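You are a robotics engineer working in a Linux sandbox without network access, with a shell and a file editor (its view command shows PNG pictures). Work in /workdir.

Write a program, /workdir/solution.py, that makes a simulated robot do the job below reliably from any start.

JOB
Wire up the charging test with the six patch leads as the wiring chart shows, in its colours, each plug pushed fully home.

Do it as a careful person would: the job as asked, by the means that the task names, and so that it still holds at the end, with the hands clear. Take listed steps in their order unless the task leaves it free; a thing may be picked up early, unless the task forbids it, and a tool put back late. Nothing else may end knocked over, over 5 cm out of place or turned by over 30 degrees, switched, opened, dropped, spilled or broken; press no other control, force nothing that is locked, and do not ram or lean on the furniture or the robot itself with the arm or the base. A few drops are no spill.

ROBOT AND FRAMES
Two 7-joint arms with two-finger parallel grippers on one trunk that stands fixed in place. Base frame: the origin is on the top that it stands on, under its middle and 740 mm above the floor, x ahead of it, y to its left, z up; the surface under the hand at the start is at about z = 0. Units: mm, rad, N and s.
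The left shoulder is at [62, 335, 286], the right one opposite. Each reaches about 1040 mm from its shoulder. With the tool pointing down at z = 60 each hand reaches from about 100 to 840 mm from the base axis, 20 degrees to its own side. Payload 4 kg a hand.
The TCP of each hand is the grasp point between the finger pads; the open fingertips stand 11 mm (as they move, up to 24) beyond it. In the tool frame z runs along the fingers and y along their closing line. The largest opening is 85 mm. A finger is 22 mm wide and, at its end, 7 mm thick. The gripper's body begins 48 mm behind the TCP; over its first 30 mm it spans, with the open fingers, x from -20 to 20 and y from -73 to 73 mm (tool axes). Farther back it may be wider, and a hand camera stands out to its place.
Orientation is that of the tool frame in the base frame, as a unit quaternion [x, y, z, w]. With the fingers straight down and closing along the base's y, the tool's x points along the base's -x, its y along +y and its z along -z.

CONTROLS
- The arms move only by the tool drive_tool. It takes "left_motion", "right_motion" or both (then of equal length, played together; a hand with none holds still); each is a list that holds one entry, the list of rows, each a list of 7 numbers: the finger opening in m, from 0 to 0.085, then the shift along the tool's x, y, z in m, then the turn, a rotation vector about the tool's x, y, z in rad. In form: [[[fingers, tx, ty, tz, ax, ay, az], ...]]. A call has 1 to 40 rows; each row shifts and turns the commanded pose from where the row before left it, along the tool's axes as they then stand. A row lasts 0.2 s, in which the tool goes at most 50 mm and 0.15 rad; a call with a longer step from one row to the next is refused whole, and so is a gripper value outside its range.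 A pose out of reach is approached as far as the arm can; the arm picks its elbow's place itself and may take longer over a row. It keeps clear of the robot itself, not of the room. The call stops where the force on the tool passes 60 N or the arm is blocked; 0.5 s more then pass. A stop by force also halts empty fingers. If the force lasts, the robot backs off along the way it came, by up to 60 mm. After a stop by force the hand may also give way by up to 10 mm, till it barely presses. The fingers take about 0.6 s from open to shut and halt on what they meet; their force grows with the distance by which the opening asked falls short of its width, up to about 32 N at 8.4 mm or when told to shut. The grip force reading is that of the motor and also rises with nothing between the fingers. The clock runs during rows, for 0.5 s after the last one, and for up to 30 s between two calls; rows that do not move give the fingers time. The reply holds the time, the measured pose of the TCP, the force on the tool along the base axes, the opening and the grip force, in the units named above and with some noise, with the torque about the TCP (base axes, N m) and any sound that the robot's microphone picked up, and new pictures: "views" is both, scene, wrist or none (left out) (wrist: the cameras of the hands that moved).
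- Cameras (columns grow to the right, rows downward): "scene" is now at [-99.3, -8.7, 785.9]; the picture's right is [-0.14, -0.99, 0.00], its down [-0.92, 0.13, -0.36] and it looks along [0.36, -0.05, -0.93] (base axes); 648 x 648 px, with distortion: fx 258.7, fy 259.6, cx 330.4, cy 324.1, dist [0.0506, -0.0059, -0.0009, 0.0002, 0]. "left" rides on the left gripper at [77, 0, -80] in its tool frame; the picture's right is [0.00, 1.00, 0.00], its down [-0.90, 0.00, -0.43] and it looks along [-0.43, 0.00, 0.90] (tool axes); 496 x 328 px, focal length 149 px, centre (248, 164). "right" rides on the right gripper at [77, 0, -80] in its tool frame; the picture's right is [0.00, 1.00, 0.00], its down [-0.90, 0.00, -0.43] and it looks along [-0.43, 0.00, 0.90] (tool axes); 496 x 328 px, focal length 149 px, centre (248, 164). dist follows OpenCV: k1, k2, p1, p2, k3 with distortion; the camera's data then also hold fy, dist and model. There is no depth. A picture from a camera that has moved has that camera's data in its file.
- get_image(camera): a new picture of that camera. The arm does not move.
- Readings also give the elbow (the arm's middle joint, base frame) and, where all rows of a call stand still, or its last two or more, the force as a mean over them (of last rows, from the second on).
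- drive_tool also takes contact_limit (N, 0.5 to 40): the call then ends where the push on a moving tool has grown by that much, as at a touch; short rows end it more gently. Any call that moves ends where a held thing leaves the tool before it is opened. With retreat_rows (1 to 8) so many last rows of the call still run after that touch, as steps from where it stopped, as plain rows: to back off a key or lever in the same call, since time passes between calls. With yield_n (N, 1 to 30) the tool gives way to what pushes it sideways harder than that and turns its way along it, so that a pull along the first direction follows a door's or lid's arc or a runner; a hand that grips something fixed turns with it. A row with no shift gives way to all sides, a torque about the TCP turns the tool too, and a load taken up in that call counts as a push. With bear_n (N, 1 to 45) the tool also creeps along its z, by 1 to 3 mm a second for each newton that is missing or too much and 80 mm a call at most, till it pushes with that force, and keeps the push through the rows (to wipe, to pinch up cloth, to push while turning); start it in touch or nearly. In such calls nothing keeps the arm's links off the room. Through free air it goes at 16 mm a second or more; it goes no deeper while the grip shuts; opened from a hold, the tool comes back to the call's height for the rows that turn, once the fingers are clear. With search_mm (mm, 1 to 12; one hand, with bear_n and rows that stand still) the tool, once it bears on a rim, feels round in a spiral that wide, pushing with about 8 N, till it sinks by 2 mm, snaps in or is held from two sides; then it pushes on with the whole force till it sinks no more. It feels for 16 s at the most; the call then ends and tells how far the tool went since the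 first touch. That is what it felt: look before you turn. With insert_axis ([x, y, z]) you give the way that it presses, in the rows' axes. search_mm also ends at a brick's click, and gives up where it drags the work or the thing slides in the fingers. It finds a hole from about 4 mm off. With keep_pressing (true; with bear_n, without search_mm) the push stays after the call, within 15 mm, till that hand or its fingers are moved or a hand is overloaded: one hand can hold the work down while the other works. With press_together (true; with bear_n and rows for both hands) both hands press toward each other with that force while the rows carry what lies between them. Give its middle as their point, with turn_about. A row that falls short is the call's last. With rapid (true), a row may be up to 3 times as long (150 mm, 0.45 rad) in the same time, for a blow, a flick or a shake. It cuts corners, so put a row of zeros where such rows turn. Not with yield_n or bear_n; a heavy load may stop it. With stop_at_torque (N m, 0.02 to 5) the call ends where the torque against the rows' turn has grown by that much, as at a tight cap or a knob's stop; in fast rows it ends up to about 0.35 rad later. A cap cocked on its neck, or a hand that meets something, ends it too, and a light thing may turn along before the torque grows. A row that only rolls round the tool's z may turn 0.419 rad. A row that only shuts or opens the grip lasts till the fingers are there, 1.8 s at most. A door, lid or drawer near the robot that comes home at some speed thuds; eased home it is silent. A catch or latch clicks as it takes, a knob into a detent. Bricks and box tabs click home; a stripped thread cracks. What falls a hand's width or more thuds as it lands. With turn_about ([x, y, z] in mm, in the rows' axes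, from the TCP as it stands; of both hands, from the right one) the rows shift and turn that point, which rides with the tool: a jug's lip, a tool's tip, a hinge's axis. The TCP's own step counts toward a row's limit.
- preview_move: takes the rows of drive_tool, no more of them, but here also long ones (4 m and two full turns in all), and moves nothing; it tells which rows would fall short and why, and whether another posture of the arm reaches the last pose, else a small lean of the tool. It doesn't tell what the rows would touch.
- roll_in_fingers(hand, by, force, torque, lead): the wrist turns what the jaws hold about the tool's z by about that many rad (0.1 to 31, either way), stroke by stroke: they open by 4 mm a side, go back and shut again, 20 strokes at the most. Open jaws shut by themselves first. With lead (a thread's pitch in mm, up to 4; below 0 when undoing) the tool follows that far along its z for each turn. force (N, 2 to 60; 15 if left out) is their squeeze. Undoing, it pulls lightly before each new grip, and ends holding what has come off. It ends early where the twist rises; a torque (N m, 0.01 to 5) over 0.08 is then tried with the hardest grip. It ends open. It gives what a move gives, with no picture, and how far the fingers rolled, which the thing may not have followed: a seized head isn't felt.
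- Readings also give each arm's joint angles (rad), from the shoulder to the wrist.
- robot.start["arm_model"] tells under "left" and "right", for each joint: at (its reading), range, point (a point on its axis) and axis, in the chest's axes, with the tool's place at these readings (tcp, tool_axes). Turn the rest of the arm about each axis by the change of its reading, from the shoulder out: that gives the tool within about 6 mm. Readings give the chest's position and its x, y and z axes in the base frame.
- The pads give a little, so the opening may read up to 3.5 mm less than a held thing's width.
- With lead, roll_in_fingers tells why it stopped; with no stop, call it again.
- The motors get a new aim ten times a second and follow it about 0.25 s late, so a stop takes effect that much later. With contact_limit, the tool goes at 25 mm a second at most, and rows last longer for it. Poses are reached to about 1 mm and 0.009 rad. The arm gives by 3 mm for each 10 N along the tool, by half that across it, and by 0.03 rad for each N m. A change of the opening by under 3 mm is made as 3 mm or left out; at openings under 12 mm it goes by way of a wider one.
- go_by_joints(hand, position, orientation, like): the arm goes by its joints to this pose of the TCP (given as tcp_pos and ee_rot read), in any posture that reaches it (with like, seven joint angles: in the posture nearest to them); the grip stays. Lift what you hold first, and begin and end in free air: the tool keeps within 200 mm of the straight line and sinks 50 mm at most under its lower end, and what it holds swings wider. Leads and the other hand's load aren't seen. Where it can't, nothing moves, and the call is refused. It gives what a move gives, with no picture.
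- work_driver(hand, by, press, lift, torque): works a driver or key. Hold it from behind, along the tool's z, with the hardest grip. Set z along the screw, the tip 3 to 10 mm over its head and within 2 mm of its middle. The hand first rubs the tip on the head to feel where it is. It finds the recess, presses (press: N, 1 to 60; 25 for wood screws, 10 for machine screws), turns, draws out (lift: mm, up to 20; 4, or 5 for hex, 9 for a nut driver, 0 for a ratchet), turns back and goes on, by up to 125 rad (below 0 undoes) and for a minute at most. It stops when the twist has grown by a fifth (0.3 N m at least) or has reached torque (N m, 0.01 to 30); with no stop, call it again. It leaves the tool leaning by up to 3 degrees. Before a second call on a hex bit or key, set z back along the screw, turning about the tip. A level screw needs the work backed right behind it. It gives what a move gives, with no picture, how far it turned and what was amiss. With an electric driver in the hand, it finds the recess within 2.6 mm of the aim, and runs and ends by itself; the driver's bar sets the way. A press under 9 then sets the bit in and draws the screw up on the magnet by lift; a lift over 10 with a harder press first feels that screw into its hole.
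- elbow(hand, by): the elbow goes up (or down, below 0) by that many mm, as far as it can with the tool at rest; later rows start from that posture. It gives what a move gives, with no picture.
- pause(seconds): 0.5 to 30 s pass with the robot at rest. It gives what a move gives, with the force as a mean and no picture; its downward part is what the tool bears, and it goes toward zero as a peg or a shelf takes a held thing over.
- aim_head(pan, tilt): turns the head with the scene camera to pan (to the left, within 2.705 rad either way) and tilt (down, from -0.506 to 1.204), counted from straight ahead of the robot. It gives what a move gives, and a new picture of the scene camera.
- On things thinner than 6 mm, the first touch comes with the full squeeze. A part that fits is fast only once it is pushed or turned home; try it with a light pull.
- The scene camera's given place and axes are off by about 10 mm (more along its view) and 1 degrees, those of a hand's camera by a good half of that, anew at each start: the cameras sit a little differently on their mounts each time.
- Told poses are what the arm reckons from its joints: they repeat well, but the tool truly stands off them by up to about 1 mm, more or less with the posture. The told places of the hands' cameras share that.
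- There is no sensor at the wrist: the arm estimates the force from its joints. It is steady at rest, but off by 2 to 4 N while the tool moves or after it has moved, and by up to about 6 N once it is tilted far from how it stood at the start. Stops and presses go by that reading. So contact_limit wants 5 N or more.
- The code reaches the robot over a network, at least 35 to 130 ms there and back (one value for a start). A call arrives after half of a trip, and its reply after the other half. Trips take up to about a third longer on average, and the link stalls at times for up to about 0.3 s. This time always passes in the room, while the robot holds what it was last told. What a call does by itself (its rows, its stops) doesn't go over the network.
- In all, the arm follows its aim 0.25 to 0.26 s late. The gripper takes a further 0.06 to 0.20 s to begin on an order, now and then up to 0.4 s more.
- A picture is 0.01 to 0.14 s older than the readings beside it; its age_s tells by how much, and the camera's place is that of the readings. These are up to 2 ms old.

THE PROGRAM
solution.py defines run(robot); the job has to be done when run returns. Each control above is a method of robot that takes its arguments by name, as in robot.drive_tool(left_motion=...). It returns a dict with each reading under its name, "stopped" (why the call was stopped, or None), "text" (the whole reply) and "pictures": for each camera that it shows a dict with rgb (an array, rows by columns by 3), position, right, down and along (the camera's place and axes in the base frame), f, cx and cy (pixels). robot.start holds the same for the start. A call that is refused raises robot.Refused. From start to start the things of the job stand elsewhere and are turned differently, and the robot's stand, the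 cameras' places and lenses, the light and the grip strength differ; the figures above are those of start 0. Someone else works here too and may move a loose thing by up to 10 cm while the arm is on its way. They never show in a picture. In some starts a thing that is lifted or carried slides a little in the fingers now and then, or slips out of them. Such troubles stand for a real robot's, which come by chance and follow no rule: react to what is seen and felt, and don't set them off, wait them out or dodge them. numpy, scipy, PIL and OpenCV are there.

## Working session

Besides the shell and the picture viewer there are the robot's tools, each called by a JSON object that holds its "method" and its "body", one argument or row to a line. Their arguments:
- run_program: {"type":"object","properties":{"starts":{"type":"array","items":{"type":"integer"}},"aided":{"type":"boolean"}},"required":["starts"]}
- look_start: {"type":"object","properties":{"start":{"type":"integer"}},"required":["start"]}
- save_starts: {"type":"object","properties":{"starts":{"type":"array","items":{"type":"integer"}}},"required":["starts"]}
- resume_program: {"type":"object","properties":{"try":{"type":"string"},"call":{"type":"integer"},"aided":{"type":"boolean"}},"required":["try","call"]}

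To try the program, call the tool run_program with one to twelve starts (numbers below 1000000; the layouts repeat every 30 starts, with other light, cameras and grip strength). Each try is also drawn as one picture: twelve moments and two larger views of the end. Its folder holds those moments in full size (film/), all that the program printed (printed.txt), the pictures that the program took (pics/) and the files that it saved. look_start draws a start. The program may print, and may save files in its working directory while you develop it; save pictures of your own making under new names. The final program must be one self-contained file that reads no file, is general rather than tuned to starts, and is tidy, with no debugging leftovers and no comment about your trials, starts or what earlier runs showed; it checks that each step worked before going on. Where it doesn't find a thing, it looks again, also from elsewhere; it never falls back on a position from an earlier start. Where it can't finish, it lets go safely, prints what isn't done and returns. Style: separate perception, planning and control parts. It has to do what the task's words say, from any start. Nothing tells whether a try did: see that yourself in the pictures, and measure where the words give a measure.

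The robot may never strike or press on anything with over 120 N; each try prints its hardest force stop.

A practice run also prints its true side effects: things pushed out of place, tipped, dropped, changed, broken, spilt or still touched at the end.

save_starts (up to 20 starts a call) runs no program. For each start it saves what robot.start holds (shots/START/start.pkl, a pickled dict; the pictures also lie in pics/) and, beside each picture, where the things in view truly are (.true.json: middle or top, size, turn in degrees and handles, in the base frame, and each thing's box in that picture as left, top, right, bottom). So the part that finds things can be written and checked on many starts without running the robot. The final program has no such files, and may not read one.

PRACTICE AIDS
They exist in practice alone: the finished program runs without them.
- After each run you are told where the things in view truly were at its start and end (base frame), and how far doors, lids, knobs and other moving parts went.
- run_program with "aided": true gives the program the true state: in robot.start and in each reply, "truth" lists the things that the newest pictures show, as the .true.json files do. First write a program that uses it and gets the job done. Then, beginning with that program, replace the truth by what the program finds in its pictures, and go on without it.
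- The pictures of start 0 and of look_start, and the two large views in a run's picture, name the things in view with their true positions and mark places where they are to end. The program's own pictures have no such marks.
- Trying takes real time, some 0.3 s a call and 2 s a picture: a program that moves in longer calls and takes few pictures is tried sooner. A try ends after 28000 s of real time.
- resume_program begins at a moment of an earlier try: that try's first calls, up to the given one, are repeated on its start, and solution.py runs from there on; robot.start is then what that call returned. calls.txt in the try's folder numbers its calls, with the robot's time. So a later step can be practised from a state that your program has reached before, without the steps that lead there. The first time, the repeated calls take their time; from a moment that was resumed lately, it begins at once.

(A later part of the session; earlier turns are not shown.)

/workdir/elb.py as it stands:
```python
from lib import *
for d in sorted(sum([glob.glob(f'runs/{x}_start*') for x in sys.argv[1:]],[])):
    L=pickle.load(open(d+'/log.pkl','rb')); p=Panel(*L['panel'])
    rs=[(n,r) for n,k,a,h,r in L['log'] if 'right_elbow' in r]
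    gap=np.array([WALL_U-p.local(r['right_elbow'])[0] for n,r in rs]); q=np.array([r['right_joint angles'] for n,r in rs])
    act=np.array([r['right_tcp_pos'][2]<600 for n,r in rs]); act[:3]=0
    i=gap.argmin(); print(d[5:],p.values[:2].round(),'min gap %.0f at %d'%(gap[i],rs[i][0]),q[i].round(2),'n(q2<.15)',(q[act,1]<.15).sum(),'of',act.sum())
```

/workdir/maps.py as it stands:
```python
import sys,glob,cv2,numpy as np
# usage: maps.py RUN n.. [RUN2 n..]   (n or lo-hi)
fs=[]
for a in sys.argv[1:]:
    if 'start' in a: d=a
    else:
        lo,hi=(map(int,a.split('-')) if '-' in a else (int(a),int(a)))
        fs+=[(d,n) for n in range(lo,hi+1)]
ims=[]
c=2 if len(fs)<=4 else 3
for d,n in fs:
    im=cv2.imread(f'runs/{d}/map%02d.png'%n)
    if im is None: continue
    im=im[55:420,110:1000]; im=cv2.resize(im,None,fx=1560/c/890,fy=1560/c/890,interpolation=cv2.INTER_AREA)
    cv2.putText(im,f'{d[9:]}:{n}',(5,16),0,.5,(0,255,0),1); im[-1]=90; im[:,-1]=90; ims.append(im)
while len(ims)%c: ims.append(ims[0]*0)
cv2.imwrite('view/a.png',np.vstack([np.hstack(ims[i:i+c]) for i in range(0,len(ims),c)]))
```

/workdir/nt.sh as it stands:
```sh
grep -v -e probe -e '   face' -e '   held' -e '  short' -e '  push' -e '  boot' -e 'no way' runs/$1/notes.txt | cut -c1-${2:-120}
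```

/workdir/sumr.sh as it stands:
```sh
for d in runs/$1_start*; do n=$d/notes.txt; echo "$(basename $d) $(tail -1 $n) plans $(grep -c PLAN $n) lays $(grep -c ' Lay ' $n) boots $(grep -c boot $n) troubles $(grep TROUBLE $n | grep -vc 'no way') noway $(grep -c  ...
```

```bash
cd /workdir && cp -r src old/src_v7; bash sumr.sh 027; grep -H STOP runs/027_start*/notes.txt | grep -v "row 39" | cut -c1-140; grep -h "boot False" runs/02[67]*/notes.txt | head -20; python3 elb.py 027; bash nt.sh 027_start31 130 | tail -32; python3 maps.py 027_start31 7-30
```

```text
027_start30 [622 1352] END 12 plans 16 lays 4 boots 8 troubles 0 noway 0 stops 2 loose 0
027_start31 [1001 2161] END 12 plans 29 lays 16 boots 8 troubles 2 noway 0 stops 0 loose 0
027_start32 [611 1317] END 12 plans 17 lays 5 boots 3 troubles 0 noway 0 stops 0 loose 0
027_start33 [732 1593] END 12 plans 17 lays 5 boots 3 troubles 0 noway 0 stops 0 loose 0
027_start34 [635 1419] END 12 plans 18 lays 6 boots 5 troubles 0 noway 0 stops 1 loose 0
027_start36 [551 1273] END 12 plans 17 lays 5 boots 3 troubles 0 noway 0 stops 0 loose 0
027_start38 [745 1654] END 12 plans 19 lays 6 boots 10 troubles 0 noway 1 stops 1 loose 1
027_start40 [631 1405] END 12 plans 18 lays 6 boots 4 troubles 0 noway 0 stops 2 loose 0
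027_start56 [749 1698] END 12 plans 22 lays 10 boots 7 troubles 0 noway 0 stops 2 loose 0
027_start57 [542 1272] END 12 plans 16 lays 4 boots 5 troubles 0 noway 0 stops 4 loose 0
027_start58 [725 1598] END 12 plans 21 lays 9 boots 10 troubles 0 noway 0 stops 2 loose 0
027_start59 [742 1706] END 12 plans 21 lays 9 boots 6 troubles 0 noway 0 stops 1 loose 0
[531 1206]    boot False 7.1
[590 1311]    boot False 8.0
[455 1063]    boot False 0.0
[501 1177]    boot False 8.1
[136 321]    boot False 8.2
[212 535]    boot False 8.5
[490 1155]    boot False 8.5
027_start30 [418. 215.] min gap 146 at 1 [ 1.61 -0.43  1.04  1.75  0.36  1.62  2.55] n(q2<.15) 8 of 255
027_start31 [418. 215.] min gap 118 at 1 [ 1.99 -0.56  1.21  1.82  0.52  1.55  2.28] n(q2<.15) 20 of 585
027_start32 [418. 215.] min gap 253 at 219 [-0.25  0.57  0.14  2.42 -0.59  0.37 -0.1 ] n(q2<.15) 28 of 254
027_start33 [368. 165.] min gap 270 at 445 [-0.92  0.26  0.66  2.28 -0.37  0.92  2.9 ] n(q2<.15) 41 of 312
027_start34 [418. 215.] min gap 134 at 1 [ 2.04 -0.53  1.24  1.74  0.5   1.59  2.31] n(q2<.15) 7 of 242
027_start36 [418. 215.] min gap 154 at 1 [ 1.62 -0.41  1.07  1.76  0.36  1.58  2.56] n(q2<.15) 4 of 158
027_start38 [418. 215.] min gap 85 at 1 [ 1.95 -0.65  1.04  1.78  0.56  1.7   2.21] n(q2<.15) 37 of 279
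027_start40 [417. 215.] min gap 154 at 1 [ 1.98 -0.46  1.24  1.65  0.43  1.64  2.4 ] n(q2<.15) 11 of 244
027_start56 [418. 215.] min gap 290 at 314 [-0.28  0.17  0.2   2.23 -0.05  0.75 -1.4 ] n(q2<.15) 18 of 273
027_start57 [418. 215.] min gap 148 at 1 [ 1.99 -0.48  1.24  1.68  0.45  1.62  2.38] n(q2<.15) 2 of 167
027_start58 [369. 265.] min gap 92 at 1 [ 1.98 -0.49  1.19  1.63  0.45  1.69  2.37] n(q2<.15) 33 of 343
027_start59 [368. 165.] min gap 176 at 383 [-1.76  0.5  -1.5   2.3   0.64  0.91  1.04] n(q2<.15) 35 of 243
[139 294] PLAN 4 1.4s 12 Lay 5.3 red(23,79,-124) right/0/-24/0 -> red(192,130,-60) s-1
[163 359] PLAN 5 0.1s 12 Insert 0.2 red(195,129,-58) right/0/22/0 -> ammeter A s-1
[202 441] PLAN 6 0.0s 12 Insert 0.1 red(146,75,34) right/0/22/0 -> switch OUT s0
[224 490] PLAN 7 0.6s 12 Insert 6.0 red(12,217,-78) right/0/22/0 -> switch IN s-1
[232 504] TROUBLE the right hand did not get to [194. 215.  42.]: None
[239 520] PLAN 8 0.4s 12 Insert 5.0 red(-112,157,-152) left/0/22/0 -> switch IN s-1
[272 620] PLAN 9 0.0s 12 Insert 0.5 red(39,74,24) right/0/22/0 -> charger + s0
[316 700] PLAN 10 1.3s 12 Lay 17.8 blue(512,157,70) right/1/36/0 -> blue(444,165,60) s-1
[350 771] PLAN 11 0.5s 12 Lay 10.1 yellow(566,94,66) right/1/0/0 -> yellow(-32,130,-150) s1
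[400 874] PLAN 12 0.4s 12 Lay 17.1 red(4,174,-78) right/0/12/0 -> red(52,280,-120) s1
[430 943] PLAN 13 0.0s 12 Insert 4.6 yellow(-31,128,-154) left/0/22/0 -> bank S+ s1
[475 1082] PLAN 14 0.0s 12 Insert 0.0 yellow(548,45,-18) left/0/22/0 -> voltmeter V s0
[503 1141] PLAN 15 0.6s 12 Lay 18.1 black~(394,210,-43) left/1/0/0 -> black~(294,267,-43) s0
[524 1183] PLAN 16 0.0s 12 Insert 4.3 blue(448,165,64) left/0/22/0 -> bank S- s-1
[560 1268] PLAN 17 0.0s 12 Insert 1.4 blue(355,31,14) left/0/22/0 -> voltmeter COM s0
[588 1334] PLAN 18 0.2s 12 Lay 24.0 black~(83,207,-56) right/0/0/0 -> black~(183,264,-56) s0
[625 1399] PLAN 19 0.0s 12 Insert 4.6 red(33,292,-140) right/0/22/0 -> ammeter COM s1
[678 1502] PLAN 20 0.0s 12 Insert 0.5 red(356,55,-24) left/0/22/0 -> bank + s0
[703 1564] PLAN 21 0.5s 12 Lay 4.0 black(141,260,52) right/1/0/0 -> black(-0,120,-0) s0
[750 1656] PLAN 22 0.2s 12 Lay 4.8 black(-3,120,0) right/0/-12/0 -> black(392,95,-0) s0
[782 1723] PLAN 23 7.0s 12 Lay 7.2 black(395,95,-4) right/0/-12/0 -> black(-0,95,-0) s0
[824 1804] PLAN 24 8.3s 12 Insert 0.1 black(-2,95,50) right/0/22/0 -> charger - s0
[848 1855] PLAN 25 0.6s 12 Lay 18.7 black~(34,144,95) right/1/-24/0 -> black~(-193,184,95) s0
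[868 1901] PLAN 26 0.1s 12 Lay 5.0 black(-48,174,-78) right/0/-12/0 -> black(392,95,-0) s0
[886 1950] PLAN 27 0.4s 12 Lay 33.9 black~(243,89,92) right/1/24/35 -> black~(178,268,92) s0
[905 1978] TROUBLE the right hand did not get to [150.  39.  56.]: stopped in row 7 (right hand): the force on the tool changed by
[926 2011] PLAN 28 0.5s 12 Lay 33.0 black~(248,106,72) right/1/24/0 -> black~(184,284,72) s0
[961 2069] PLAN 29 0.0s 12 Insert 2.2 black(280,209,-42) left/0/22/0 -> bank - s0
[999 2150] LOOSE {}
[999 2150] LOOSE {}
[999 2150] LOOSE {}
[1001 2161] END 12[ WARN:0@0.286] global loadsave.cpp:275 findDecoder imread_('runs/027_start31/map30.png'): can't open/read file: check file path/integrity
```

View /workdir/view/a.png

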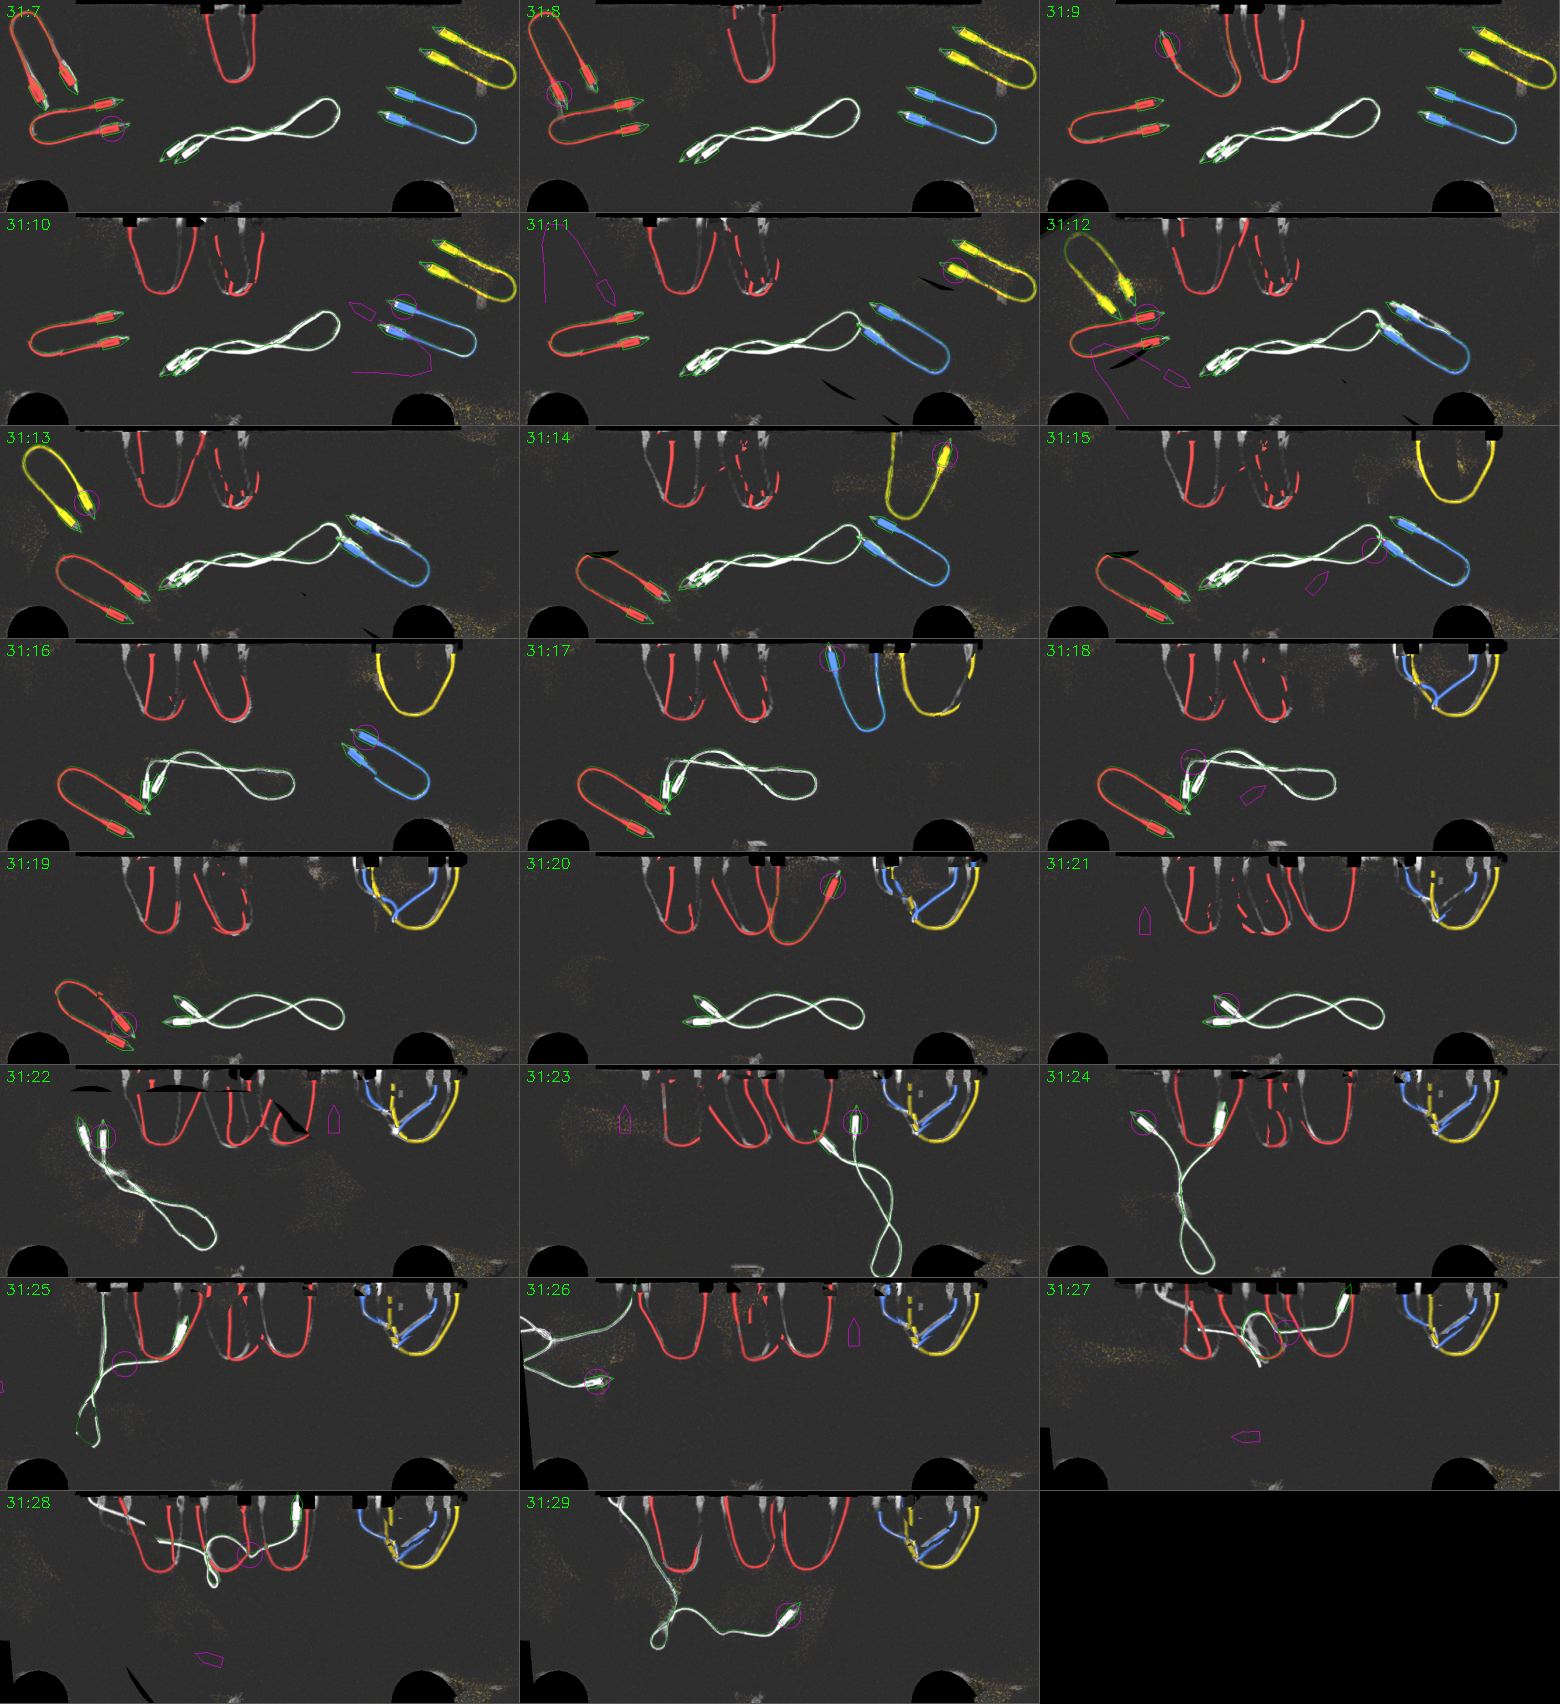

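```bash
cd /workdir && grep -B4 -A7 "boot False" runs/027_start38/notes.txt | cut -c1-110 | head -60; head -5 runs/027_start38/calls.txt; tail -3 runs/027_start38/calls.txt; ls runs/027_start38 | head -8; grep -n '.\{126,\}' src/*.py
```

```text
[446 1050]    face [-5.5   0.   24.19]
[449 1054]    probe [0 0] True 4.02 [-0.18  0.9 ] [-5.8 -1.3  1.7]
[451 1058]    pushed 18 [266.58  35.48  70.6 ] False 0.0
[452 1058]    push end 4.33 [-1.2   0.85] False 0.0
[455 1063]    boot False 0.0
[460 1073]    short ammeter COM 24.0
[462 1075]    short ammeter COM inf
[464 1077]    short ammeter COM inf
[464 1077] LOOSE {'ammeter COM': np.float64(inf)}
[464 1077] LOOSE {}
[464 1077] LOOSE {}
[505 1120] PLAN 13 0.2s 12 Lay 5.2 red(334,44,-12) left/0/24/0 -> red(388,100,0) s-1
1 6.8 s go_by_joints
2 17.3 s go_by_joints
3 24.2 s go_by_joints
4 25.8 s drive_tool
5 25.8 s preview_move
743 1646.2 s drive_tool
744 1647.9 s drive_tool
745 1653.8 s go_by_joints
calls.txt
film
film.png
log.pkl
map01.png
map02.png
map03.png
map04.png
src/10_base.py:132:        depths = [50 - np.hypot(np.maximum(np.abs(u - (a + b) / 2) - abs(b - a) / 2 + 30, 0), np.maximum(out - LOOP_REACH + 50, 0))
src/30_leads.py:78:        solids.append(np.array([panel.at(a, b, c) for a in (first - 3, last + 3) for b in (2, -60) for c in (0, height + 2)]))
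src/30_leads.py:119:    ahead = (likeness - np.sort(likeness, 2)[..., -2:].mean(2, keepdims=True)) / (np.abs(likeness).max(2, keepdims=True) + 0.02)
src/30_leads.py:122:    return cover.astype(np.float32), cv2.erode(np.where(shows, np.minimum(light, 1), 1).astype(np.float32), np.ones((15, 15)))
src/30_leads.py:190:    quarters = [cover(along, side * np.array([2.5, 4.3])) for along in ((-16, -12, -8, -5), (-1, 2, 6, 10)) for side in (-1, 1)]
src/30_leads.py:278:    plug = Plug(plugged.colour, (courses[0, -1] - TAIL * heading(angles[0])) * [1, 1, 0] + BODY_RADIUS * UP, wrap(angles[0]), 0.0)
src/30_leads.py:285:    plugs = [plug for plug in find_plugs(ground, colour) if plug.score > 0.75 or panel.depth_in_loops(plug.centre, loops) < -30]
src/30_leads.py:323:    return cv2.GaussianBlur(cv2.resize(image.astype(np.float32) / 255, size[::-1], interpolation=cv2.INTER_AREA), (0, 0), blur)
src/30_leads.py:356:        shape = silhouette([(view.cast(outline, plug.centre, UP) - points[0, 0]) @ frame for outline in outlines], cover.shape, 1.0)
src/50_reach.py:56:    return np.arcsin((found.elbow - shoulder) @ unit((found.wrist - shoulder) * [1, 1, 0]) / UPPER_ARM) if found else np.pi / 2
src/50_reach.py:75:        gaps.append(np.hypot(np.maximum(out - STANDS_OUT, 0), np.maximum(np.hypot(u - SOCKETS[socket], z - SOCKET_HEIGHT) - 12, 0)))
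src/50_reach.py:92:    return min(max(joint_margin(upright), joint_margin(swung)) / 0.25, (twist - TWIST_RANGE[0]) / 0.25, (TWIST_RANGE[1] - twist) / 0.4,
src/60_plan.py:111:    return [(Bight(lead.colour, lead.cord[index], np.arctan2(run[1], run[0]), 1.0), index * CORD_STEP - TAIL) for index, run in runs]
src/60_plan.py:160:        taken = (self.taken > 0) & ~self.ground.near(points, 10) | (self.ground.sharpness == 0) & ~self.ground.near(points, 25)
src/60_plan.py:193:        failed = sum(3 + 3 * (grasp == tried) for centre, tried in self.setbacks if np.linalg.norm(centre - handle.centre) < 12)
src/60_plan.py:225:        return lost / 15 + self.shade(spots([waiting], [TAIL, TIP]), self.loops)[0] + min(self.inserting(waiting, wiring.second, False)[0], 12)
src/60_plan.py:269:                best = cheapest([best, Lay(cost + grasp_cost + self.laying_cost(handle, grasp, side, place), lead, handle, grasp, side, place)])
src/60_plan.py:276:        helds = self.places(lead.colour, np.arange(-200, 641, 28), (70, 100, 130, 165, 200, 240, 280), np.arange(-150, 181, 30))
src/60_plan.py:279:            landings = [held._replace(centre=held.at(*LANDED_PLUG * [1, -side]), yaw=held.yaw - side * LANDED_TURN) for held in helds]
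src/60_plan.py:301:        places = [Place(cost + max(np.linalg.norm(place.at(TAIL) - anchor) - slack, 0) / 8 + 0.7 * abs(wrap(place.yaw - self.panel.yaw))
src/60_plan.py:318:            costs += np.maximum(110 - fixture_gap(self.panel, centres), 0) / 15 + 8 * (np.linalg.norm(centres - plug.centre, axis=1) < 30)
src/60_plan.py:326:        """Takes the long lead where it lies deepest under the spans, or on the points to keep off, and draws that part away."""
src/60_plan.py:341:                costs = np.maximum(depth(centres, [SOCKET_U[[0, -1]]]) + 95, 0) / 15 + layout.tightness(room, targets, 10) / 3
src/60_plan.py:342:                costs += np.linalg.norm(centres - handle.centre, axis=1) / 150 + 3 * passed.mean(0) + (depths.max() - own_depth) / 25
src/60_plan.py:344:                options.append(self.best_lay(lead, handle, [Place(cost, target, None) for cost, target in zip(costs, targets)]))
src/60_plan.py:375:        direct = cheapest(dearer(self.inserting(lead, plug, wiring.first, wiring.side), 10 * (lead.curl(plug) != wiring.side))
src/60_plan.py:392:        others = [(SOCKETS[left], SOCKETS[right]) for colour, left, right in self.open if colour not in (lead.colour, 'black')]
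src/60_plan.py:393:        return self.or_freeing(lead, self.moves.staging(lead, self.wirings(own)[0][1], [(3, wiring.spans()), (0.5, others)], keep_off))
src/60_plan.py:409:                    cost += 3 * (link[0] != 'red') + 4 * (link[0] == 'red' and self.panel.depth_in_loops(lead.spine(), band).max() < 0)
src/60_plan.py:416:                steps = [dearer(self.clearing(other, wiring, lead), 4 * sum(layout.covers(upper, other) for upper in layout.leads))
src/60_plan.py:428:                gap = gap_between(other.spine(), self.panel.socket(socket, np.arange(0, 180, 10))) if other is not plug else np.inf
src/70_hand.py:68:                                                               200 * turn_between(pose.axes, self.pose.axes)]) for pose in now]))
src/70_hand.py:79:            finished = self.drive(way, step, int(picture), picture, **({'contact_limit': SNAG} if self.opening == SHUT else {}))
src/80_bench.py:147:        points = grid(self.ground.corner, cell * Y_STEP, cell * X_STEP, *(np.array(self.ground.sharpness.shape[::-1]) // cell))
src/80_bench.py:158:                gain = cv2.filter2D(missing, -1, footprint, borderType=cv2.BORDER_CONSTANT) + 0.3 * cv2.blur(missing, (7, 7)) * 49
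src/80_bench.py:170:            plugged = [[socket for socket in sockets if socket in self.panel.plugged] for wanted, *sockets in CHART if wanted == colour]
src/80_bench.py:172:                found += find_leads(self.ground, self.panel, colour, plugged.count([]), [sockets[0] for sockets in plugged if len(sockets) == 1])
src/80_bench.py:173:        return found, sum(plug.score > 0 for lead in found for plug in lead.plugs) + len(self.panel.plugged) == 2 * len(CHART)
src/85_act.py:34:    plugs = (measure_plug(view, ground, plug) for plug in find_plugs(ground, handle.colour) if np.linalg.norm(plug.centre - handle.centre) < 14)
src/85_act.py:35:    return next((plug for plug in plugs if np.linalg.norm(plug.centre - handle.centre) < 10 and abs(wrap(plug.yaw - handle.yaw)) < 0.4), None)
src/85_act.py:75:    poses = [grasp.pose(handle._replace(centre=handle.at(0, offset))) for _, offset in grasp.offsets(handle, ground, ground.taken())]
src/85_act.py:121:        hand.drive([pose for pose in trail[::-1] if pose.position[2] > trail[0].position[2] + 16], step=20, contact_limit=2 * SNAG)
src/85_act.py:134:        bench.ground.forget(np.linspace(step.lead.spine()[::4], step.lead.spine()[::4] + step.place.centre - step.handle.centre, 6), 70)
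src/85_act.py:178:        self.held = self.held._replace(centre=self.held.centre - depth / (self.held.axis @ (self.panel.inward @ self.hand.pose.axes)) * self.held.axis)
src/85_act.py:267:        return [socket for socket, shorts in found.items() if len(shorts) in views and min(shorts, default=np.inf) > usual + LOOSE]
```

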